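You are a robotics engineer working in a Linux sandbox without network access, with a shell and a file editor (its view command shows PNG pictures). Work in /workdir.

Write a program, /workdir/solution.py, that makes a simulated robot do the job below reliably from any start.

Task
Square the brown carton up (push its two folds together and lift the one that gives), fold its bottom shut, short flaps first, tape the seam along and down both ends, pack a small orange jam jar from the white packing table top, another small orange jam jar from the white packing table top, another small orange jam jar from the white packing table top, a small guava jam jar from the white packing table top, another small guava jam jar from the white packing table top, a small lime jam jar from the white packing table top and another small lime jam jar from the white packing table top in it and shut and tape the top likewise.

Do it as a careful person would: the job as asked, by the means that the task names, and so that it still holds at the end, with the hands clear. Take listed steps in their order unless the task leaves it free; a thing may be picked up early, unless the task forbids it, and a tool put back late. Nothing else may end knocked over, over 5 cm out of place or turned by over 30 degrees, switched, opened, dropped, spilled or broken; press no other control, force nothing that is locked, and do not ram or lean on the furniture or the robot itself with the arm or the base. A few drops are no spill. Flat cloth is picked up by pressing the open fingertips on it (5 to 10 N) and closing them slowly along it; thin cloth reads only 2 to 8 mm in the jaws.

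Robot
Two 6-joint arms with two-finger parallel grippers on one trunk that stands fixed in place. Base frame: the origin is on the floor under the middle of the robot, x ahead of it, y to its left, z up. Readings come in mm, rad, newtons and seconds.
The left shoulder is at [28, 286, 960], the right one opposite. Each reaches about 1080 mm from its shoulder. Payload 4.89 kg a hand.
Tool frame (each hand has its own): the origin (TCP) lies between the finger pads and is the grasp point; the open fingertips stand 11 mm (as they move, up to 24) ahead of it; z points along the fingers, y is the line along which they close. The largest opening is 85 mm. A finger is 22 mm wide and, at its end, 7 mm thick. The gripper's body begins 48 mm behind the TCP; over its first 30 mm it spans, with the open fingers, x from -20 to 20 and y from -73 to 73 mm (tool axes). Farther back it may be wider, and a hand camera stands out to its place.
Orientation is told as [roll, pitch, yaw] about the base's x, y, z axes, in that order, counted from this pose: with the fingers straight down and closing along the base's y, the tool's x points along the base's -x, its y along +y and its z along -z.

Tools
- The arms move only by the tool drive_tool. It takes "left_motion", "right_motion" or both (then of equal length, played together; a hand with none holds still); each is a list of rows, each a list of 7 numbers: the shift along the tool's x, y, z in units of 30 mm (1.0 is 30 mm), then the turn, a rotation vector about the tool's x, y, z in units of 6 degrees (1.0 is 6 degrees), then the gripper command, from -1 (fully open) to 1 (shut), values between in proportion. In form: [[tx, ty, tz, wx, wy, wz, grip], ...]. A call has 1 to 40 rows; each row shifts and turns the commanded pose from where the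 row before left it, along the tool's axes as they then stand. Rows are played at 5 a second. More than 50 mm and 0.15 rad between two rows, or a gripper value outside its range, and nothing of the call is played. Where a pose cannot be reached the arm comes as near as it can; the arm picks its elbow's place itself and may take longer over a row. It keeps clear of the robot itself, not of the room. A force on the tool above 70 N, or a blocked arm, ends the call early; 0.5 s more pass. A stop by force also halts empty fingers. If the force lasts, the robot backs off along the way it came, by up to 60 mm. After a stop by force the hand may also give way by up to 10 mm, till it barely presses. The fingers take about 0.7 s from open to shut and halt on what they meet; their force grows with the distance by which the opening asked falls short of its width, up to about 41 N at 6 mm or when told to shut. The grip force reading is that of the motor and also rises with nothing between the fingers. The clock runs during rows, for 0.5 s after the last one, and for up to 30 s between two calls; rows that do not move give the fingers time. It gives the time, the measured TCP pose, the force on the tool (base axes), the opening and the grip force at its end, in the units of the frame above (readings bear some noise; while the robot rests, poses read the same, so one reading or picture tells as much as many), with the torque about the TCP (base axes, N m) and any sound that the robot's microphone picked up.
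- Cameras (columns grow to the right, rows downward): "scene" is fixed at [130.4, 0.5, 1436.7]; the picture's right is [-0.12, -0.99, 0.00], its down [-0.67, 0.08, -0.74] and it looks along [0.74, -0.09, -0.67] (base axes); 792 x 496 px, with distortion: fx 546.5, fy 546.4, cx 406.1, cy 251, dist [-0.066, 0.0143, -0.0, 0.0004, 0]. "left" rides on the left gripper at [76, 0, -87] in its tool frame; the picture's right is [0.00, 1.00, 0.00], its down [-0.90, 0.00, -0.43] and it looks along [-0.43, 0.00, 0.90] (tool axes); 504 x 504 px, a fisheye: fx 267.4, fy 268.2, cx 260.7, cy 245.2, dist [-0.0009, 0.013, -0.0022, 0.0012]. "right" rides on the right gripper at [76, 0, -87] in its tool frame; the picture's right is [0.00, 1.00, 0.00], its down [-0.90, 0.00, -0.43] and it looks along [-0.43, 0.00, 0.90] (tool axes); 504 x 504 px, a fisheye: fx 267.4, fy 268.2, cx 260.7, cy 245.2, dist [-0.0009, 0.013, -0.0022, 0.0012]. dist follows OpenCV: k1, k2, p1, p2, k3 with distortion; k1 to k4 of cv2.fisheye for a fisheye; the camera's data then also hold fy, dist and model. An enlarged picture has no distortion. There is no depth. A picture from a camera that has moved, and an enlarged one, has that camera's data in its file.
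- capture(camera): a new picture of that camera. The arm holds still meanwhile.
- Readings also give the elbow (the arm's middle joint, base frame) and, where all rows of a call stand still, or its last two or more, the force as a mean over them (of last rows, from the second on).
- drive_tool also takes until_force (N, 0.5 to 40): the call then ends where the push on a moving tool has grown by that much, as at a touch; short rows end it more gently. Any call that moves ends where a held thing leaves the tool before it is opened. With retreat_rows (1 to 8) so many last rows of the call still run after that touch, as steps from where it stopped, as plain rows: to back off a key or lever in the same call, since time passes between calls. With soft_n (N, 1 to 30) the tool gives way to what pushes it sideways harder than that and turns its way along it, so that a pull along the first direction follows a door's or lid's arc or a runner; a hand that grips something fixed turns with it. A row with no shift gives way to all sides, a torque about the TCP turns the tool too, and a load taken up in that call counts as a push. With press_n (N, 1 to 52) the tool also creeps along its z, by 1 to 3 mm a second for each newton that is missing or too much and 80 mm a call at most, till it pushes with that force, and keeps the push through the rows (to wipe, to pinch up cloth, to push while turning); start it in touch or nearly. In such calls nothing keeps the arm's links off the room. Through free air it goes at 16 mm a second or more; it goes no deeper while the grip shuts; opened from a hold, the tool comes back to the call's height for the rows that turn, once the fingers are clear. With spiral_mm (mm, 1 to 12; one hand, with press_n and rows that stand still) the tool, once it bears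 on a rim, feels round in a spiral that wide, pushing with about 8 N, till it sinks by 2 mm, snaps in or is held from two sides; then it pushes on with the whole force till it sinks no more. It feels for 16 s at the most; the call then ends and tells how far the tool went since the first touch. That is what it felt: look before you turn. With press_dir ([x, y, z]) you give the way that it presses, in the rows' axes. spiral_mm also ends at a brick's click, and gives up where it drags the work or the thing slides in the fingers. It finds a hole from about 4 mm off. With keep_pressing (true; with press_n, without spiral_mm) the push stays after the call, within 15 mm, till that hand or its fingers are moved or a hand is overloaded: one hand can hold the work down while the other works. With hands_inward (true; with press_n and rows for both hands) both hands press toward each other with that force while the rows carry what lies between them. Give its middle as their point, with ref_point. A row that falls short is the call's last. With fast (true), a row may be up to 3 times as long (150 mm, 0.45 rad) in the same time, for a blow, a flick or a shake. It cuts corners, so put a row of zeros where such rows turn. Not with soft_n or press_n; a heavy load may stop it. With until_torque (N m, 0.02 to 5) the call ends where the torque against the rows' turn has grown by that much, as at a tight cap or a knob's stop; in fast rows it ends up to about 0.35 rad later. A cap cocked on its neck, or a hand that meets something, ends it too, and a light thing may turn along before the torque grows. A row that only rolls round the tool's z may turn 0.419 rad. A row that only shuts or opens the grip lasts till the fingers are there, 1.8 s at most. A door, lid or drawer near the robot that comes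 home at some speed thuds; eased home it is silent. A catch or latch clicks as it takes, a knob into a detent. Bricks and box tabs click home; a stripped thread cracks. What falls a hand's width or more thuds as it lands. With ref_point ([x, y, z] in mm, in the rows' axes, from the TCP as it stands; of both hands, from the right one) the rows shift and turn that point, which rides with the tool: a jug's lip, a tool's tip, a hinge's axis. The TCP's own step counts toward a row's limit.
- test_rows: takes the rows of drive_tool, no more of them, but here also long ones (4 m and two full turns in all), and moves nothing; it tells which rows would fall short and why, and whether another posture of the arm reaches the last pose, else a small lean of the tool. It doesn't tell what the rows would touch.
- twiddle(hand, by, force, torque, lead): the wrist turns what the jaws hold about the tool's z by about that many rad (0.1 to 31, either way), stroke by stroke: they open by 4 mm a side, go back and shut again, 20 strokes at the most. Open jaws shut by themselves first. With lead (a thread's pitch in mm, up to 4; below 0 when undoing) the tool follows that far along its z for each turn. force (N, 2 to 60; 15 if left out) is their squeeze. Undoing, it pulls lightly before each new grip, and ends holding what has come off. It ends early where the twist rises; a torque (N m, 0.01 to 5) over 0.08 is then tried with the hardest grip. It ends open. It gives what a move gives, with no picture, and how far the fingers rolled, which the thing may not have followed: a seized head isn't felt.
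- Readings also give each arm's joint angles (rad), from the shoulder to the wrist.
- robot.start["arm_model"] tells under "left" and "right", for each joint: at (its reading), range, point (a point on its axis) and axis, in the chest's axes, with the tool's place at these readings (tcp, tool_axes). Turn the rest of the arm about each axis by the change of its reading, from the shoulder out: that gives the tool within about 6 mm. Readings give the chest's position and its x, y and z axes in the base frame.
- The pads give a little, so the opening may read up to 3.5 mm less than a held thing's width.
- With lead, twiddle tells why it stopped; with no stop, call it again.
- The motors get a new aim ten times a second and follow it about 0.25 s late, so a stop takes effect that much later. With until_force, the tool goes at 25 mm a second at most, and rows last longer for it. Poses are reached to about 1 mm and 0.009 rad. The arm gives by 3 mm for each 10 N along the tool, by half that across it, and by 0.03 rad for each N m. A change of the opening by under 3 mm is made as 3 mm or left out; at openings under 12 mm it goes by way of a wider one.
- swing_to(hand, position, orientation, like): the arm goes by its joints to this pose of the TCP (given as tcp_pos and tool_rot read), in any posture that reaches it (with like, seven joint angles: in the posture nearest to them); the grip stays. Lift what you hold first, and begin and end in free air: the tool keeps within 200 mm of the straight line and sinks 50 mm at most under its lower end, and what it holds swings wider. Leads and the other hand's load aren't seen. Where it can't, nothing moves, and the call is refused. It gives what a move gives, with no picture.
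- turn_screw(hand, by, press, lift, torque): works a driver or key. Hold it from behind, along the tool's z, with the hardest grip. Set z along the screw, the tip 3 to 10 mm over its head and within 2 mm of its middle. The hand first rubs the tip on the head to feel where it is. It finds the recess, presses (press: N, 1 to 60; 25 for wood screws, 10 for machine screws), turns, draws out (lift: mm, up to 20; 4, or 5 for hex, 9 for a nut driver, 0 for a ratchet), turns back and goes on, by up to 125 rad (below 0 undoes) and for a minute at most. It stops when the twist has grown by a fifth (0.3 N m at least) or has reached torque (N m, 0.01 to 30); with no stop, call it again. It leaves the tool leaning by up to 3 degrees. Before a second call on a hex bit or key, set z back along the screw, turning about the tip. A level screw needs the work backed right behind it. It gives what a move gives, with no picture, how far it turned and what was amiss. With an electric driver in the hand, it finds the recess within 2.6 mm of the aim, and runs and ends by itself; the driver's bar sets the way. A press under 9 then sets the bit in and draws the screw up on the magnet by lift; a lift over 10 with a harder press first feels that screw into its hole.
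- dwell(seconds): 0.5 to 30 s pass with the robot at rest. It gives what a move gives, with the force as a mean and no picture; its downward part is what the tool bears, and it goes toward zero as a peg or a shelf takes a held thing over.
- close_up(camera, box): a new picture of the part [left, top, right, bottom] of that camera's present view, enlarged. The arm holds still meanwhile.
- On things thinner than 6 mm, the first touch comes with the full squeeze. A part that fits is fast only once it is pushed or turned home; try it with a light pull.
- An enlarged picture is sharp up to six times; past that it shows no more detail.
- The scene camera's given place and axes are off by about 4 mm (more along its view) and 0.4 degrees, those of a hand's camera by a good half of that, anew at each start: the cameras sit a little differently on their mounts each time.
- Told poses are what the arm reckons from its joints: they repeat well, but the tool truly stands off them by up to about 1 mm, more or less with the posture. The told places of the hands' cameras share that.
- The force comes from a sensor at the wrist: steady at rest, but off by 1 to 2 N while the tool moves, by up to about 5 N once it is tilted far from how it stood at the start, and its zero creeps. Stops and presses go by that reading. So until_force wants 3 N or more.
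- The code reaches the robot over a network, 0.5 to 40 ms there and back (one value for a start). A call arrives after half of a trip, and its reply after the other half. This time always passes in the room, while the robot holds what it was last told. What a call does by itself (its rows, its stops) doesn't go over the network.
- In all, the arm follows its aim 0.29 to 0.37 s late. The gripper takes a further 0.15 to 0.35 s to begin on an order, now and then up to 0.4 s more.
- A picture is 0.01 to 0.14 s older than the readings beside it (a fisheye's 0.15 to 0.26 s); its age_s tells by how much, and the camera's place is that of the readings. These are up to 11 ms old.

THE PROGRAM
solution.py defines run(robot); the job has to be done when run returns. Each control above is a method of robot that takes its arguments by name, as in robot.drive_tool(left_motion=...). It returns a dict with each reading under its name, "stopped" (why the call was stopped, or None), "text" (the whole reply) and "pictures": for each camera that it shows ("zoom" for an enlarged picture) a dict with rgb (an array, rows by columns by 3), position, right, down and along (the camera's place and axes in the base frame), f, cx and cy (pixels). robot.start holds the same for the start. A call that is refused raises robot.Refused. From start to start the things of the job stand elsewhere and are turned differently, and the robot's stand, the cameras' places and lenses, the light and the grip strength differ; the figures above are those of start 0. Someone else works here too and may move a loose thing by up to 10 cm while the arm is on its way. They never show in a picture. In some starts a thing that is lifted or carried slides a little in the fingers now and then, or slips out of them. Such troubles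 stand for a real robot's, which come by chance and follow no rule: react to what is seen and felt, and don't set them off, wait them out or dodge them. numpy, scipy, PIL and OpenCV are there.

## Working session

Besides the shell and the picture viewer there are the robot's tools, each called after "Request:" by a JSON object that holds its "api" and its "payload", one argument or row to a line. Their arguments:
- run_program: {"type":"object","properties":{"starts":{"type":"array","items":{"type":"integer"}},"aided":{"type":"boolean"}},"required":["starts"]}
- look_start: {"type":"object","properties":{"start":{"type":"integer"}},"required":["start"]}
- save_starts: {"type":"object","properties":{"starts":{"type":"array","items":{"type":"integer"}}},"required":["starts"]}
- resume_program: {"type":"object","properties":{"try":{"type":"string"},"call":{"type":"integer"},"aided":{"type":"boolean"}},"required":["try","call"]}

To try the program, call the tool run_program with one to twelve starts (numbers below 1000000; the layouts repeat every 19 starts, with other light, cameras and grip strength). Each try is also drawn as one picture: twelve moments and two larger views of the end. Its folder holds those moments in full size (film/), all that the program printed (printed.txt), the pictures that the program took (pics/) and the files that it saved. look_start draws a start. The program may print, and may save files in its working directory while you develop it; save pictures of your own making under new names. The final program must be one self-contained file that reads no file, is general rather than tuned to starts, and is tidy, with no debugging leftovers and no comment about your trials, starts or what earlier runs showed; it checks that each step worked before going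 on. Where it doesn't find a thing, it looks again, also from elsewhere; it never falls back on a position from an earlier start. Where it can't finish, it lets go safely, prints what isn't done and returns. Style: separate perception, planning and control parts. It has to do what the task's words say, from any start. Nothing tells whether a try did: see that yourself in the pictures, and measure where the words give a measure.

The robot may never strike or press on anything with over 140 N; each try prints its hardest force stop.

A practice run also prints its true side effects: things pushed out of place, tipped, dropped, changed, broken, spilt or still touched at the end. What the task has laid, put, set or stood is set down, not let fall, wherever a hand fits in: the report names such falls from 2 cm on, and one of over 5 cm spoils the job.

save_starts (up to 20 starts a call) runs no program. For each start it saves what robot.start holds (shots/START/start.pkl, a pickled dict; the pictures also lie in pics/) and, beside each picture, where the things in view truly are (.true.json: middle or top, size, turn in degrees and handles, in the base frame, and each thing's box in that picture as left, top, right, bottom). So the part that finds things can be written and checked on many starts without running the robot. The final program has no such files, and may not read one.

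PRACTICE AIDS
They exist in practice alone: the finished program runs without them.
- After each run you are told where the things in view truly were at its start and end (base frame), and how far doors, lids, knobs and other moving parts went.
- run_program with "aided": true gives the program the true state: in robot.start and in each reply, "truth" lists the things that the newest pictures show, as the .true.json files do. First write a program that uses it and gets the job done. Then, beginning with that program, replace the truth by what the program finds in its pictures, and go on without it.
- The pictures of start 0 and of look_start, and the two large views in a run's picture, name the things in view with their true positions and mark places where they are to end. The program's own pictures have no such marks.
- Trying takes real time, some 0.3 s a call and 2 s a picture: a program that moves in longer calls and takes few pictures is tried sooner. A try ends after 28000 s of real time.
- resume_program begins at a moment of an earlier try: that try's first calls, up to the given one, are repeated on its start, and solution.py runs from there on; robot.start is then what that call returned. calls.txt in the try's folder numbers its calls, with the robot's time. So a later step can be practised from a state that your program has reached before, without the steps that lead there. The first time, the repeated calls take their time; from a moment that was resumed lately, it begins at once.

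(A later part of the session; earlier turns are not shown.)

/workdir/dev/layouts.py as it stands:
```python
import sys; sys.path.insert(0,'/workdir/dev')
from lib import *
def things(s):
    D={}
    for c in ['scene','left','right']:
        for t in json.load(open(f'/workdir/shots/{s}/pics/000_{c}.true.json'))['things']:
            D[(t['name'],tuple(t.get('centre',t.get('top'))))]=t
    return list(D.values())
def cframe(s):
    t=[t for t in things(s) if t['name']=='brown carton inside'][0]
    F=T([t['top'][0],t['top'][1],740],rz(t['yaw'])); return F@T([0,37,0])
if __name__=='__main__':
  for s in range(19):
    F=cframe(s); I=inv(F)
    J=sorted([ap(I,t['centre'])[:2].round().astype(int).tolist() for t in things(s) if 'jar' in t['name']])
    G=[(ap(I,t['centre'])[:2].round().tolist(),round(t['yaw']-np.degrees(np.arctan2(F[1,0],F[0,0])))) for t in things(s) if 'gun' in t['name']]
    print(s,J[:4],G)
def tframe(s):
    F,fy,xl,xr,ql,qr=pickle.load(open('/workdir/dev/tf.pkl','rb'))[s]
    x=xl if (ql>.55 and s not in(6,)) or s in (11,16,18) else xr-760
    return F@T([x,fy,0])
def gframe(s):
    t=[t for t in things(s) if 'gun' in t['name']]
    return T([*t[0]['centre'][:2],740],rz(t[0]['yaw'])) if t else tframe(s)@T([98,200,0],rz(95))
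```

```bash
cd /workdir && cat src/p5b_find.py; cat dev/devkit.py; cat go lq
```

```text
# ----------------------------------------------------------------------------
# Perception: finding each thing
# ----------------------------------------------------------------------------

def search_table(views, ahead, angle):
    """Roughly the frame of a table about so far ahead and so turned: x along its front edge from the left end, z up."""
    length, depth = TABLE_SIZE
    points = grid(np.arange(-length / 2 - 100, length / 2 + 101, 40), np.arange(-depth / 2 - 260, 100, 40), 0)
    inset = np.minimum(length / 2 - np.abs(points[:, 0]), points[:, 1] + depth / 2)
    probes = [(points[(inset > 0) & (inset < 130)], {WHITE: 1, RED: 1, GREEN: 1, BROWN: 0.2}), (points[inset < 0], {WHITE: -3})]
    return placed(search_place(views, probes, vec(ahead, 0, angle), (160, 480, 25), 4000)) @ shift(-length / 2, -depth / 2)


def table_shape(back, loose):
    """The table's edges; its frame lies about back behind the work frame, at a height that is known to about loose."""
    length, depth = TABLE_SIZE
    edges = [((0, 0, 0), (length, 0, 0)), ((length, 0, 0), (length, depth / 2, 0)), ((0, 0.8 * depth, 0), (0, 0, 0))]
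    upper = np.concatenate([line(a, b, 15) for a, b in edges])
    both, outward = np.concatenate([upper, upper - TABLE_BOARD * UP]), np.cross(upper[:, 1] - upper[:, 0], UP)

    def shown(x, eye):
        outside = ((apply(inv(placed(x)), eye) - upper[:, 0]) * outward).sum(1) > 0
        return np.r_[~outside, outside]

    return Shape(vec(0, back, 0, 0), vec(30, 30, 4, loose), lambda x: apply(shift(z=x[3]) @ placed(x), both), shown)


def fit_table(views, loose):
    """The table's frame near that of the views, and how sure that is."""
    x, found = max((fit_edges(views, table_shape(back, loose), (24, 12, 6, 4)) for back in (0, -30, 30)), key=lambda f: share(f[1]))
    return shift(z=x[3]) @ placed(x), share(found, 30)


def find_leaflet(views):
    """The frame of the leaflet's foot, from its two rows of drawings."""
    def face(across, up):
        points = grid(across, up)
        return points[:, :1] * (1, 0, 0) + points[:, 1:] * LEAFLET_SLOPE

    columns = vec(-150, -50, 50, 150)
    drawn = face((columns[:, None] + (-32, 0, 32)).ravel(), (58, 88, 192, 226))
    blank = np.vstack([face(np.linspace(-190, 190, 12), (12, 26, 126)), face((-203, -100, 0, 100, 203), (45, 72, 100, 200, 230))])
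    probes = [(drawn, {BROWN: 1, ORANGE: 1, WHITE: -1}), (blank, {WHITE: 0.7, BROWN: -1, ORANGE: -1})]
    x = search_place(views, probes, vec(TABLE_SIZE[0] / 2 + 20, 370, 0), (130, 90, 15), 5000)
    return placed(x), colour_score(views, probes, x[None])[0]


def find_table(views):
    """The frame of the white table with the leaflet on it, and how sure that is."""
    found = []
    for angle, ahead in itertools.product((-90, -45, 0, 45), (550, 850)):
        rough = search_table(views, ahead, angle)
        fine, sure = fit_table([view.changed(rough) for view in views], 20)
        if sure > 0.3:
            sure = min(sure, find_leaflet([view.changed(rough @ fine) for view in views])[1])
        found.append((rough @ fine, sure))
    return max(found, key=lambda f: f[1])


def varied(carton, x):
    return carton.but(place=placed(x), corner=x[3], upper=tuple(x[4:]))


def carton_shape(guess, loose):
    """The outline of the carton near the guess, with its corner and upper flaps known to about loose."""
    edges = [box_edges(half) for _, half in guess.panels()]

    def pieces(x):
        return np.concatenate([apply(frame, e) for (frame, _), e in zip(varied(guess, x).panels(), edges)])

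    return Shape(np.r_[numbers(guess.place), guess.corner, guess.upper], np.r_[10, 10, 4, loose], pieces,
                 lambda x, eye: on_outline(varied(guess, x).panels(), pieces(x), eye))


def fit_carton(views, guess, loose):
    """The carton near the guess, and how sure that is."""
    x, found = fit_edges(views, carton_shape(guess, loose), (14, 8, 4, 2.5))
    return varied(guess, x), share(found)


def find_carton(views, guess, loose, reach=(130, 130, 35)):
    """As fit_carton; if the carton is not where it was expected, it is searched within reach of there."""
    best = fit_carton(views, guess, loose)
    if best[1] < 0.75:
        home = guess.but(place=np.eye(4)).panels()
        points = np.vstack([apply(frame, grid(0, (-0.9, 0, 0.9), (-0.85, 0.85)) * half) for frame, half in home])
        x = search_place(views, [(points, {BROWN: 0.3, ORANGE: 0.1, WHITE: -1})], numbers(guess.place), reach)
        best = max(best, fit_carton(views, guess.but(place=placed(x)), loose), key=lambda f: f[1])
    return best


GUN_ROLL = np.concatenate([circle((36.3, 9.4, 52.5), 52.5, 48), circle((36.3, 9.4, 50.7), 36.7, 48),
                           circle((36.3, 9.4, 55.8), 13.8, 16)])
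GUN_HANDLE = shift(-87.5, -17.8, 29), (65.0, 10.3, 15.0)


def gun_shape(gun):
    pieces = np.concatenate([GUN_ROLL, apply(GUN_HANDLE[0], box_edges(GUN_HANDLE[1], 5))])

    def shown(x, eye):
        return np.r_[np.ones(len(GUN_ROLL), bool), on_outline([GUN_HANDLE], pieces[len(GUN_ROLL):], apply(inv(placed(x)), eye))]

    return Shape(numbers(gun), vec(8, 8, 4), lambda x: apply(placed(x), pieces), shown)


def find_gun(views, guess, reach):
    """The gun as it lies on the table, from its red hub, its roll and its handle."""
    probes = [(circle((36.3, 9.4, 52), 26, 12)[:, 0], {RED: 1, WHITE: -1, BROWN: -1}),
              (circle((36.3, 9.4, 52), 45, 12)[:, 0], {ORANGE: 0.5, BROWN: 0.3, WHITE: -1, RED: -1}),
              (grid(np.linspace(-145, -30, 8), (-23, -13), 40), {RED: 1, WHITE: -0.5, BROWN: -0.5})]
    x, found = fit_edges(views, gun_shape(placed(search_place(views, probes, numbers(guess), reach, 5000))), (10, 5, 2.5))
    return placed(x), share(found, 25)


def find_in_hand(view, tool, grip, shape, starts):
    """The grip on a thing that may have slipped, from its shape before the hand's camera; and how sure that is."""
    def slipped(x):
        return shift(*grip[:3, 3]) @ nudge(x) @ shift(*-grip[:3, 3])

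    pieces, spread = shape
    best = grip, 0.0
    for start in starts:
        x, found = fit_edges([view], Shape(start, spread, lambda x: apply(tool @ inv(grip) @ slipped(x), pieces)), (10, 5, 3, 1.5))
        best = max(best, (inv(slipped(x)) @ grip, share(found, len(pieces) / 4.5)), key=lambda f: f[1])
        if best[1] > 0.85:
            break
    return best


def find_gun_in_hand(view, tool, grip):
    starts = [vec(slide, 0, 0, 0, droop, 0) for droop in (0, 4, 8, -4, 12, 17) for slide in (0, 7, -7)]
    return find_in_hand(view, tool, grip, (GUN_ROLL, (4, 1.5, 1.5, 1, 5, 1)), starts)


LID_HUES = {'guava': (-25, 21), 'orange': (21, 100), 'lime': (110, 175)}
LID_RADIUS, LID_HEIGHT = 20.0, 14.5
JAM = 19.0, 3.0, 27.0                 # its radius, and from where to where it fills the jar


def lid_shape(place):
    """The upper rim of the lid of a jar that stands near place, and the near side of its lower one."""
    ring = circle((0, 0, 0), LID_RADIUS, 24)
    rims = np.concatenate([ring, ring - LID_HEIGHT * UP]) + (place[2] + JAR_HEIGHT) * UP
    return Shape(place[:2], vec(5, 5), lambda x: rims + (*x, 0),
                 lambda x, eye: np.r_[np.ones(len(ring), bool), ((eye - (*x, 0)) * ring[:, 0]).sum(1) > 3 * LID_RADIUS ** 2])


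def lid_kind(view, place):
    """The kind of jam, from the strongest colours of the lid; None if it has none."""
    tint = view.tints_at(view.project(grid(*[(-11, -4, 4, 11)] * 2, (JAR_HEIGHT, JAR_HEIGHT - LID_HEIGHT)) + place))
    if len(tint) < 12:
        return None
    tint = np.median(tint[np.argsort(-np.linalg.norm(tint, axis=1))[:len(tint) // 3]], 0)
    hue = np.degrees(np.arctan2(tint[1], tint[0]))
    return next((kind for kind, (low, high) in LID_HUES.items() if low < hue <= high and np.linalg.norm(tint) > 0.3), None)


def fit_lid(view, place):
    """The place of a standing jar, from the rims of its lid; and how sure that is."""
    x, found = fit_edges([view], lid_shape(place), (4, 2.5, 1.5))
    return vec(*x, place[2]), share(found, 10)


def lid_scores(view, points, step):
    """How much like a lid's rim the picture is round each of a grid of points."""
    pixels = view.project(points)
    seen = (view.kind(pixels) != HIDDEN) & view.close_to(points)
    slopes = np.stack(np.gradient(np.log(view.colours(pixels) + 12), axis=(0, 1)), -1)
    angles, score, total = np.arange(0, 360, 15), 0, 0
    for angle in angles:
        radial = vec(cos(angle), sin(angle))
        outward, along = (np.sum((slopes @ d) ** 2, -1) for d in (radial, radial[::-1] * (1, -1)))
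        back = -np.rint(LID_RADIUS / step * radial).astype(int)
        score = score + np.roll(seen * (outward - along) / (outward + along + 0.003), back, (0, 1))
        total = total + np.roll(seen, back, (0, 1))
    return score / np.maximum(total, 0.85 * len(angles))


def find_jars(view, low, high, floor=0.0, step=2.0):
    """The kinds and places of the jars that stand on this floor between low and high."""
    xs, ys = (np.arange(a - LID_RADIUS, b + LID_RADIUS, step) for a, b in zip(low, high))
    points = grid(xs, ys, floor + JAR_HEIGHT).reshape(len(xs), len(ys), 3)
    score, jars = lid_scores(view, points, step) * ((points[..., :2] > low) & (points[..., :2] < high)).all(-1), []
    while score.max() > 0.45:
        peak = points[np.unravel_index(score.argmax(), score.shape)]
        place, sure = fit_lid(view, peak - JAR_HEIGHT * UP)
        kind = lid_kind(view, place)
        score *= np.linalg.norm(points - peak, axis=-1) > LID_RADIUS / 2
        if kind and sure > 0.68:
            jars.append((kind, place))
            body = segment_gap(view.place, 2 * points - view.place, place, place + 30 * UP) < JAR_RADIUS
            score *= (1 - 0.5 * body) * (np.linalg.norm(points - peak, axis=-1) > 1.9 * LID_RADIUS)
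    return jars


def find_jar_in_hand(view, tool, grip):
    """The grip on a jar that was taken from straight above, with its x toward the camera."""
    ring = circle((0, 0, JAR_HEIGHT), LID_RADIUS, 48)
    rims = np.concatenate([ring, ring[ring[:, 0] @ grip[:3, 0] > 0.5 * LID_RADIUS] - LID_HEIGHT * UP])
    starts = [vec(0, 0, -sunk, *(tilt * grip[:3, 1])) for tilt in (0, 12, -12) for sunk in (0, 6)]
    return find_in_hand(view, tool, grip, (rims, (3, 3, 4, 4, 4, 0.01)), starts)


def meets_cylinder(start, ways, radius, low, high):
    """Which rays from start meet a cylinder round the z axis."""
    nearest = -(start[..., :2] * ways[..., :2]).sum(-1) / (ways[..., :2] ** 2).sum(-1)
    ends = (vec(low, high)[:, None, None] - start[..., 2]) / ways[..., 2]
    points = start + np.clip(nearest, ends.min(0), ends.max(0))[..., None] * ways
    return np.hypot(points[..., 0], points[..., 1]) < radius


def jar_score(frames, eye, rays, depth):
    """How well a jar at each frame explains the depth of colour along these rays; its label may hide the jam."""
    start, ways = (eye - frames[:, None, :3, 3]) @ frames[:, :3, :3], rays @ frames[:, :3, :3] + 1e-9
    neck, vivid = JAR_HEIGHT - LID_HEIGHT, depth > 0.3
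    lid = meets_cylinder(start, ways, LID_RADIUS, neck, JAR_HEIGHT)
    lid &= (start[..., 2] > neck) | ~meets_cylinder(start, ways, LID_RADIUS, 0, neck)
    jam = meets_cylinder(start, ways, *JAM) & ~lid
    strong = 0.7 + 0.3 * depth / np.percentile(depth[vivid], 90)
    return (lid @ np.where(vivid, strong, -1.5) + jam @ np.where(vivid, 0.85, -0.03)) / max(vivid.sum(), 100)


def find_loose_jar(view, near, reach):
    """The frame of the foot of the one jar that shows on the bare table, standing or lying; and how sure that is."""
    pixels = view.project(grid(*[np.arange(a - reach, a + reach, 3) for a in near[:2]], JAR_RADIUS))
    pixels = pixels[view.kind(pixels) != HIDDEN]
    rays = view.rays(pixels)
    spots, below = (view.place + rays * (z - view.place[2]) / rays[:, 2:] for z in (JAR_RADIUS, 0))
    depth = np.linalg.norm(view.tints_at(pixels), axis=1) * ((below[:, :2] > 6) & (below[:, :2] < vec(*TABLE_SIZE) - 6)).all(1)
    vivid = spots[depth > 0.3]
    if len(vivid) < 40:
        return None, 0.0
    vivid = vivid[::len(vivid) // 600 + 1]
    centre = vivid[(np.linalg.norm(vivid - vivid[:, None], axis=-1) < 30).sum(1).argmax()]
    close, found = np.linalg.norm(spots - centre, axis=1) < 65, []
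    for rest in (np.eye(4), JAR_LYING):
        def score(places):
            return jar_score(np.array([placed(x) for x in places]) @ rest, view.place, rays[close], depth[close])

        x = search(score, vec(*centre[:2], 0), (35, 35, 180), 1500)
        found.append((placed(x) @ rest, score(x[None])[0]))
    return max(found, key=lambda f: f[1])


def tape_contrast(views, top):
    """How much the seam stands out from the card beside it, along the top and down both ends; nan where none shows it."""
    spots = [(x, LID - HINGE, UP) for x in range(-96, 97, 12)]
    spots += [(end * OUTSIDE[0], z, vec(end, 0, 0)) for end in (-1, 1) for z in (-12, -22, -32)]
    contrast = np.full(len(spots), np.nan)
    for view, (i, (x, z, normal)) in itertools.product(views, enumerate(spots)):
        points = apply(top, grid(x, (-44, -36, -14, -8, 8, 14, 36, 44), z))
        pixels = view.project(points)
        if unit(view.place - points[3]) @ top[:3, :3] @ normal > 0.2 and (view.kind(pixels) != HIDDEN).all():
            shades = np.log(view.colours(pixels) + 4).reshape(4, 2, 3).mean(1)
            contrast[i] = np.fmax(contrast[i], np.linalg.norm(shades[[1, 2]] - shades[[0, 3]], axis=1).min())
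    return contrast
"""dev helpers on top of the final parts (exec'd after them)"""
import sys,os,pickle,glob,json,builtins
sys.path.insert(0,'/workdir/dev')
import layouts as LY, lib as LIB
np.set_printoptions(precision=1,suppress=True,linewidth=200)
log=LIB.print
def rundir(r): return f'/workdir/runs/{r}' if type(r)==str else glob.glob(f'/workdir/runs/{r:03d}_*')[0]
def truth_room(s):
    F=LY.tframe(s); I=inv(F); room=Room(I@shift(0,0,960)); T=LY.things(s)
    L=[t for t in T if t['name']=='carton leaflet']
    c=apply(I,L[0]['centre']) if L else vec(430,450,0)
    jars={}
    for t in T:
        if 'jar' in t['name']: jars[tuple(t['centre'])]=(t['name'].split()[1],apply(I,t['centre'])*(1,1,0))
    jars=list(jars.values()); gun=I@LY.gframe(s); flat=I@LY.cframe(s)
    room.solids=dict(table=table_solids(),around=surroundings(),leaflet=leaflet_solids(shift(c[0],c[1]-96)),gun=gun_solids(gun),jars=jar_solids([p for _,p in jars]))
    return F,room,gun,flat,jars
def why(room,plan,place=None,others=None):
    """which check binds"""
    out={}; J={}
    for h,P in plan.frames.items():
        q,b=room.arms[h].joints(P if place is None else place@P); J[h]=q; out[h[0]+' reach']=-b.max()-5
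        e,r=room.arms[h].capsules(q,plan.gaps[h],plan.held.get(h,())); A=room.arms[h]
        out[h[0]+' self']=A.own_margin(q,e,r).min()
        lim=np.minimum(q-A.LIMITS[:,0],A.LIMITS[:,1]-q).min(0); out[h[0]+f' lim{lim.argmin()+1}']=250*(lim.min()-.04)-.01; out[h[0]+' q5']=250*(q[:,4].min()-.25)-.01
        if np.abs(np.diff(q,axis=0)).max(initial=0)>2: out[h[0]+' jump']=-500
        S=room.solids
        for n in S:
            room.solids={n:S[n]}; out[h[0]+' '+n]=room.margins({h:q},plan.gaps,plan.held,plan.touch).min()+.01
        room.solids=S
    if len(J)==2:
        S=room.solids; room.solids={}; out['pair']=room.margins(J,plan.gaps,plan.held).min()+.02; room.solids=S
    k=min(out,key=out.get); return f'{k} {out[k]:.0f}'
class Dev(Hands):
    def __init__(s,robot,n=0):
        Hands.__init__(s,robot); s.n=n; s.truth=robot.start.get('truth'); s.tag=''; s.hist={}; s.mem={}
    def call(s,c,**k):
        r=Hands.call(s,c,**k); s.n+=1
        if 'truth' in r: s.truth=r['truth']
        return r
    def say(s):
        r=s.reply
        log(f"[{s.n}] t={r['time']:.0f} {s.tag}",*[f"{h[0].upper()} p{s.pose(h)[:3,3]} f{s.force(h)} g{s.gap(h):.1f}" for h in HANDS],*[LIB.short(l) for l in r['text'].split('\n') if not l.startswith(('time','chest','left_','right_','left joints','right joints'))]); s.tag=''
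        s.hist[s.n]=(dict(s.command),dict(s.opening),s.frame,dict(s.mem)); pickle.dump(s.hist,open('state2.pkl','wb'))
    def drive(s,*a,**k):
        try: return Hands.drive(s,*a,**k)
        finally: s.say()
    def grip(s,*a,**k): Hands.grip(s,*a,**k); s.tag='grip'; s.say()
    def play(s,plan,*names):
        t=False
        for name,paths,pace in plan.strokes[1:]:
            if name in names or not names: s.tag=name; t=s.move(paths,**pace)
        return t
    def resume(s,run,n):
        H=pickle.load(open(glob.glob(f'/workdir/runs/{run:03d}_*')[0]+'/state2.pkl','rb')); s.hist={k:v for k,v in H.items() if k<=n}
        c,o,s.frame,m=s.hist[max(s.hist)]; s.command,s.opening,s.mem=dict(c),dict(o),dict(m); s.n=n
    def zoom(s,start,p,rad):
        c=pickle.load(open(f'/workdir/shots/{start}/start.pkl','rb'))['pictures']['scene']; pb=apply(s.frame,p); uv=LIB.project(c,pb); k=rad*c['f']/np.linalg.norm(pb-c['position']); kx=k*1.6
        s.call('close_up',camera='scene',box=[int(max(0,uv[0]-kx)),int(max(0,uv[1]-k)),int(min(792,uv[0]+kx)),int(min(496,uv[1]+k))]); s.angles()
    F=property(lambda s:s.frame); body=LIB.Rig.body; angles=LIB.Rig.angles; show=LIB.Rig.show
    def thing(s,name): return [t for t in s.truth if t['name']==name]
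    def place(s):
        t=s.thing('brown carton')[0]; c=apply(inv(s.frame),t['centre']); return c,t['yaw']-heading(s.frame),t['tilt']
    def end(s): s.call('close_up',camera='left',box=[240,470,270,500])
def draw(view,pieces,ok=None,scale=2,crop=None,gain=1.2,im=None):
    if im is None: im=cv2.resize(np.clip(view.rgb*gain,0,255).astype(np.uint8),None,fx=scale,fy=scale,interpolation=cv2.INTER_CUBIC)
    uv=(view.project(pieces.mean(1))+.5)*scale-.5
    for i,p in enumerate(uv):
        if ok is not None and np.isnan(ok[i]): continue
        cv2.circle(im,tuple(np.round(p*16).astype(int).clip(-99999,99999).tolist()),22,(0,255,255) if ok is None else (0,255,0) if ok[i] else (255,0,255),-1,cv2.LINE_AA,4)
    if crop: im=im[crop[1]*scale:crop[3]*scale,crop[0]*scale:crop[2]*scale]
    return im
def sheet(ims,cols,out='/workdir/view/m.png',width=None):
    from PIL import Image
    if width: ims=[cv2.resize(i,(width,int(i.shape[0]*width/i.shape[1])),interpolation=cv2.INTER_AREA) for i in ims]
    h=max(i.shape[0] for i in ims); w=max(i.shape[1] for i in ims); rows=-(-len(ims)//cols); M=np.zeros((rows*h,cols*w,3),np.uint8)
    for k,i in enumerate(ims): M[k//cols*h:k//cols*h+i.shape[0],k%cols*w:k%cols*w+i.shape[1]]=i
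    Image.fromarray(M).save(out)
# ---- full-job development: logs errors against the truth, saves views and step states
import time as _time
class DevScene(Scene):
    def view(s,camera,picture=None):
        v=Scene.view(s,camera,picture); g=s.hands
        for t in g.truth or []: s.T[t['name'] if 'jar' not in t['name'] else (t['name'],tuple(t['centre']))]=t
        p=picture or g.last['pictures'][camera]; k=len(glob.glob('v_*.npz'))+s.first
        v.id=k; np.savez_compressed(f'v_{k:03d}.npz',meta=np.array(dict(cam=camera,call=g.n,frame=g.frame,white=s.whites[camera],mount=s.mounts[camera],p={a:b for a,b in p.items() if a!='rgb'},truth=g.truth,carton=s.carton and dataclasses.asdict(s.carton),gun=s.gun,jars=s.jars,leaflet=s.leaflet,tools={h:g.pose(h) for h in HANDS}),object),rgb=p['rgb'],hidden=v.kinds==HIDDEN)
        return v
    def see_carton(s,views,expected,loose):
        c,sure=find_carton(views,expected,loose); s.update(carton=c if sure>=s.SURE else expected)
        pickle.dump((dataclasses.asdict(expected),loose,[v.id for v in views],s.T),open(f'c_{views[-1].id:03d}.pkl','wb'))
        log(f'   carton v{views[-1].id} q{sure:.2f}',numbers(c.place),'moved',numbers(inv(expected.place)@c.place),f'c{c.corner:.1f}',vec(*c.upper),'|',carton_error(c,s.T,s.hands.frame)); s.T={}
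        return sure>=s.SURE
    def survey(s,views,loose):
        d=Scene.survey(s,views,loose); I=inv(s.hands.frame)
        log('   survey',d,'frame',s.hands.frame[:3,3],f'{heading(s.hands.frame):.1f}','leaflet',numbers(s.leaflet),'flat',numbers(s.carton.place),carton_error(s.carton,s.T,s.hands.frame),'gun',s.gun_error())
        return d
    def calibrate(s,views):
        r=Scene.calibrate(s,views); log('   mounts',*[f'{c} {M[:3,3]} {np.round(np.degrees(rotvec(M[:3,:3]))*100)}' for c,M in s.mounts.items()]); return r
    def carton_stayed(s,views):
        c,sure=fit_carton(views,s.carton,(1,2,2,2,2)); r=Scene.carton_stayed(s,views); log(f'   stayed v{views[-1].id} {r} q{sure:.2f} d{apart(c.place,s.carton.place):.1f}'); return r
    def find_table(s,views):
        f,sure=find_table(views); log(f'   table q{sure:.2f}',numbers(s.hands.frame@f))
        if sure>=s.SURE: s.reframe(f,views)
        return sure>=s.SURE
    def gun_error(s):
        t=s.T.get('red tape gun'); return t and numbers(inv(pose(t['centre'],rz(t['yaw'])))@s.hands.frame@s.gun)
    def see_gun(s,views):
        r=Scene.see_gun(s,views); log('   gun',r,numbers(s.gun),'err',s.gun_error()); return r
    def see_jars(s,views):
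        n=len(s.jars); old=[p for _,p in s.jars]; seen=Scene.see_jars(s,views); J=[(t['name'].split()[1],apply(inv(s.hands.frame),t['centre'])) for t in s.hands.truth or [] if 'jar' in t['name']]+[(t['name'].split()[1],apply(inv(s.hands.frame),t['centre'])) for k,t in s.T.items() if type(k)==tuple]
        e=[min([np.linalg.norm((p-q)[:2]) for kk,q in J if kk==k],default=-1) for k,p in seen]
        if len(s.jars)!=n or max(e,default=0)>4 or len(views)==1 and s.verbose: log(f'   jars v{views[-1].id} {n}->{len(s.jars)} seen',' '.join(f'{k[0]}{x:.0f}' for (k,_),x in zip(seen,e)))
        return seen
def carton_error(c,T,frame):
    W={k:apply(inv(c.middle),apply(inv(frame),T[n]['centre'])) for k,n in dict(f='brown carton',b='brown carton back wall',l='brown carton left wall',r='brown carton right wall').items() if n in T}
    M=[apply(inv(c.middle),f[:3,3]) for f,_ in c.panels()[::3]]; E=[min((m-w for m in M),key=np.linalg.norm) for w in W.values()]
    A=' '.join(f"{''.join(w[0] for w in n.split()[2:])}={t['now']:.0f}" for n,t in sorted((n,t) for n,t in T.items() if 'now' in t) if min(abs(t['now']),abs(t['now']-90))>1.5)
    return f'err {np.mean(E,0) if E else None} max {max(map(np.linalg.norm,E),default=0):.1f} {A}'
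class DevHands(Dev):
    moved=HANDS
    def call(s,c,**k):
        s.last=Dev.call(s,c,**k)
        if c=='test_rows' and 'short' in s.last['text']: log('   TEST',s.last['text'][:200])
        if c=='drive_tool': s.moved=[h for h in HANDS if h+'_motion' in k]
        return s.last
    def say(s):
        r=s.reply; extra=[LIB.short(l) for l in r['text'].split('\n') if not l.startswith(('time','chest','left_','right_')) and 'joints allow' not in l]
        I=lambda v:','.join(f'{x:.0f}' for x in v)
        line=f"[{s.n}] {s.tag} "+' '.join(f"{h[0].upper()} {I(s.pose(h)[:3,3])} f{I(s.force(h))} g{s.gap(h):.0f}" for h in HANDS if h in s.moved or np.linalg.norm(s.force(h))>7)+' '+' '.join(extra); s.tag=''
        log(line)
class DevJob(Job):
    def __init__(s,robot,resume=None):
        Job.__init__(s,DevHands(robot)); s.done=0; s.states={}; s.holder=None
        s.scene.__class__=DevScene; s.scene.T={}; s.scene.first=0; s.scene.verbose=True
        choose=s.mover.choose
        def logged(plans,what,busy=False):
            p=choose(plans,what,busy); log('   plan',what,why(s.room,p)); return p
        s.mover.choose=logged
        if resume:
            H=pickle.load(open(rundir(resume[0])+'/steps.pkl','rb')); s.states={k:v for k,v in H.items() if k<=resume[1]}; st=H[resume[1]]; g=s.hands
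            g.n=resume[1]; g.command,g.opening,g.frame=st['hands']; s.room.place_robot(g.chest()); s.scene.whites=st['whites']; s.scene.mounts=st.get('mounts',s.scene.mounts); s.done=st['done']; s.scene.first=st['first']
            s.scene.update(**{**st['things'],'carton':Carton(**st['things']['carton'])}); s.__dict__.update(st.get('more',{}))
            if st['holder']: s.holder=Plan({'right':50}); s.holder.strokes=st['holder']
    def save(s):
        g,c=s.hands,s.scene
        s.states[g.n]=dict(hands=(dict(g.command),dict(g.opening),g.frame),whites=c.whites,mounts=c.mounts,done=s.done,first=c.first+len(glob.glob('v_*.npz')),holder=s.holder and s.holder.strokes,things=dict(leaflet=c.leaflet,gun=c.gun,jars=list(c.jars),carton=dataclasses.asdict(c.carton)))
        pickle.dump(s.states,open('steps.pkl','wb'))
    def go(s,until=99):
        import traceback
        try:
            for name,step in s.steps()[s.done:until]:
                log(f'== {s.done} {name} @call {s.hands.n} t={s.hands.reply["time"]:.0f}'); step(); s.done+=1; s.save()
            log(f'== END {s.done} @call {s.hands.n}')
        except Trouble as e: log('TROUBLE',str(e)[:150],[f'{f.name}:{f.lineno}' for f in traceback.extract_tb(e.__traceback__)[1:]]); s.scene.view('scene')
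        except Exception: log('CRASH',traceback.format_exc()[-900:])
        s.hands.end()
def load_view(run,k,frame=None):
    Z=np.load(rundir(run)+f'/v_{k:03d}.npz',allow_pickle=True); m=Z['meta'].item()
    v=View(m['cam'],{**m['p'],'rgb':Z['rgb']},m['frame'] if frame is None else frame,m['white']).changed(mount=m.get('mount',np.eye(4))); v.kinds[Z['hidden']]=HIDDEN; v.meta=m; v.id=k; return v

def run_views(d,calibrated=True):
    """all views of a run folder in its last frame, with its last mounts"""
    H=pickle.load(open(d+'/steps.pkl','rb')); st=H[max(H)]; V=[]
    for f in sorted(glob.glob(d+'/v_*.npz')):
        Z=np.load(f,allow_pickle=True); m=Z['meta'].item(); v=View(m['cam'],{**m['p'],'rgb':Z['rgb']},st['hands'][2],m['white'])
        if calibrated and 'mounts' in st: v=v.changed(mount=st['mounts'][m['cam']])
        v.kinds[Z['hidden']]=HIDDEN; v.meta=m; v.id=int(f[-7:-4]); V.append(v)
    return V,st
CAPS=['b0','b1','upper','elb','fore','w1','w2','w3','knuck','cam','box','f1','f2','h0','h1','h2']
def where(room,plan,name,place=None):
    out=[]; names=[plan.strokes[0][0]]+[n for n,p,_ in plan.strokes[1:] for _ in range(max(map(len,p.values())))]
    for h,P in plan.frames.items():
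        A=room.arms[h]; q,b=A.joints(P if place is None else place@P); e,r=A.capsules(q,plan.gaps[h],plan.held.get(h,())); r=room.padded(r)
        pts=e[:,:,:1]+room.ALONG*(e[:,:,1:]-e[:,:,:1])
        for i,s in enumerate(room.solids[name]):
            d=(s.distance(pts).min(-1)-r)[:,4:]; k=np.unravel_index(d.argmin(),d.shape); out.append((d.min(),f'{h[0]} {name}{i} {names[k[0]]}:{k[0]} {CAPS[k[1]+4]} {d.min():.0f}'))
    return min(out)[1]
#!/bin/bash
# go until [rundir call]  -> writes the dev stub
if [ -n "$2" ]; then R=",resume=('$2',$3)"; fi
cat > /workdir/solution.py <<P
import sys; sys.path.insert(0,'/workdir/dev')
from final import *
def run(robot): DevJob(robot$R).go($1)
P
#!/bin/bash
# quiet log: lq [lines] [run glob]; hides plain motion lines
d=$(ls -d /workdir/runs/${2}* | tail -1); echo $d
grep -E -v '^\[[0-9]+\] [a-z 0-9-]*([LR] [-0-9,]+ f[-0-9,]+ g[0-9]+ ?)+ *$' $d/log.txt | cut -c1-${W:-200} | tail -${1:-80}
```

```bash
cd /workdir && for s in 11 5; do grep -E '^\[[0-9]+\] (near|on|up|top|join|along|over|round|down|cut)' runs/048_start$s/log.txt | cut -c1-170; echo; done; grep -h 'left the tool' runs/048_start5/log.txt; grep -n "def short" -A8 dev/lib.py; cat dev/ed.py dev/final.py; ls build* 2>/dev/null
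```

```text
[94] near L 442,-23,299 f-3,0,-2 g22 R 390,199,180 f-0,-1,8 g51 
[96] near L 446,-23,297 f-4,0,-2 g22 R 390,199,180 f-0,-2,8 g51 
[97] on L 441,-6,300 f-2,-4,-2 g22 R 390,200,180 f-1,0,8 g51 heard: rip
[98] up L 410,104,345 f-3,-2,1 g22 R 390,199,180 f-1,-0,8 g51 heard: rip, rip
[99] top L 406,115,343 f-3,-1,4 g22 R 390,199,180 f-1,-0,8 g50 
[100] join L 400,134,339 f-3,-0,4 g22 R 390,199,180 f-1,-0,7 g50 heard: rip
[104] along L 343,338,327 f-5,2,1 g22 R 464,154,180 f-1,0,10 g50 heard: rip, rip, rip, rip, rip
[105] over L 337,359,298 f-3,-0,-2 g22 R 464,154,180 f-1,0,10 g50 
[106] round L 336,359,297 f-6,5,-3 g22 R 464,154,180 f-1,-0,10 g50 heard: rip
[107] down L 336,359,253 f-4,5,-2 g22 R 464,154,180 f-1,-1,10 g50 heard: rip
[108] cut -44 L 339,348,261 f-5,6,-2 g22 R 464,154,180 f-0,-1,10 g50 
[109] cut -40 L 342,338,268 f-6,7,-2 g22 R 464,153,180 f-0,-2,10 g50 heard: snap

[95] near L 416,-32,298 f-0,-1,-3 g22 R 405,195,181 f-1,-3,15 g52 
[97] near L 418,-32,302 f0,-1,-4 g22 R 405,195,181 f-1,-2,15 g52 
[98] on L 417,-14,305 f1,-4,-4 g22 R 405,195,181 f-0,-2,14 g52 
[99] up L 408,103,349 f-0,-3,-0 g22 R 405,195,181 f-1,-2,14 g51 heard: rip
[100] top L 406,114,347 f0,-2,4 g22 R 405,195,181 f-1,-3,14 g51 
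[101] join L 404,135,344 f1,-1,5 g22 R 405,195,181 f-1,-3,14 g51 heard: rip
[105] along L 388,343,331 f-0,-1,2 g23 R 464,137,181 f-3,0,13 g51 heard: rip, rip, rip, rip, rip
[106] over L 386,367,302 f-0,-1,-2 g22 R 464,137,181 f-3,0,13 g51 
[107] round L 385,368,302 f-0,2,-3 g22 R 464,136,182 f-3,-2,14 g50 
[108] down L 385,367,257 f-0,2,-2 g23 R 464,136,181 f-2,-1,14 g50 
[109] cut -44 L 386,357,266 f-0,3,-3 g23 R 464,136,181 f-3,-1,14 g50 heard: snap

[250] lift R 628,50,130 f0,-0,-1 g0 stopped in row 4 (right hand): the held thing left the tool; the commanded pose is now the measured one
TROUBLE stopped in row 4 (right hand): the held thing left the tool; the commanded pose is now the measured one ['           ~~~~~~~~~~^^^^^^^^^^^^^^^^^^^^^^^^^^^^^^^^^^^^^^^^^^^^^^^^^^^^^^^^^^^^^', '    try: return Hands.drive(s,*a,**k)', '  File "/workdir/src/p6_control.py", line 99, in drive']
32:def short(t):
33-    t=t or ''
34-    t=t.replace("; the commanded pose now lies on the row's line, as far along as the tool got",'').replace('the force on the tool changed by as much as was asked','TOUCH').replace(' (1 is at the shoulder)','').replace('out of reach, approached as far as the arm can','OOR')
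35-    return t[:170]
36-class Rig:
37-    def __init__(s,robot,grip=None):
38-        s.robot=robot; s.r=robot.start; s.n=0; s.F=np.eye(4); s.verbose=True
39-        s.g={h:(grip_of(s.r[h+'_finger_gap']) if s.r[h+'_finger_force']<3 else 1.) for h in H}
40-        if grip: s.g.update(grip)
def sub(f,a,b,n=1):
    f='/workdir/'+f; s=open(f).read(); assert s.count(a)>=1,(f,a); open(f,'w').write(s.replace(a,b) if n==0 else s.replace(a,b,n))
def between(f,a,z,b):
    """replace from a up to (not including) z"""
    f='/workdir/'+f; s=open(f).read(); i=s.index(a); j=s.index(z,i+1) if z else len(s); open(f,'w').write(s[:i]+b+s[j:])
import glob
for _f in sorted(glob.glob('/workdir/src/p*.py'))+['/workdir/dev/devkit.py']: exec(compile(open(_f).read(),_f,'exec'))
```

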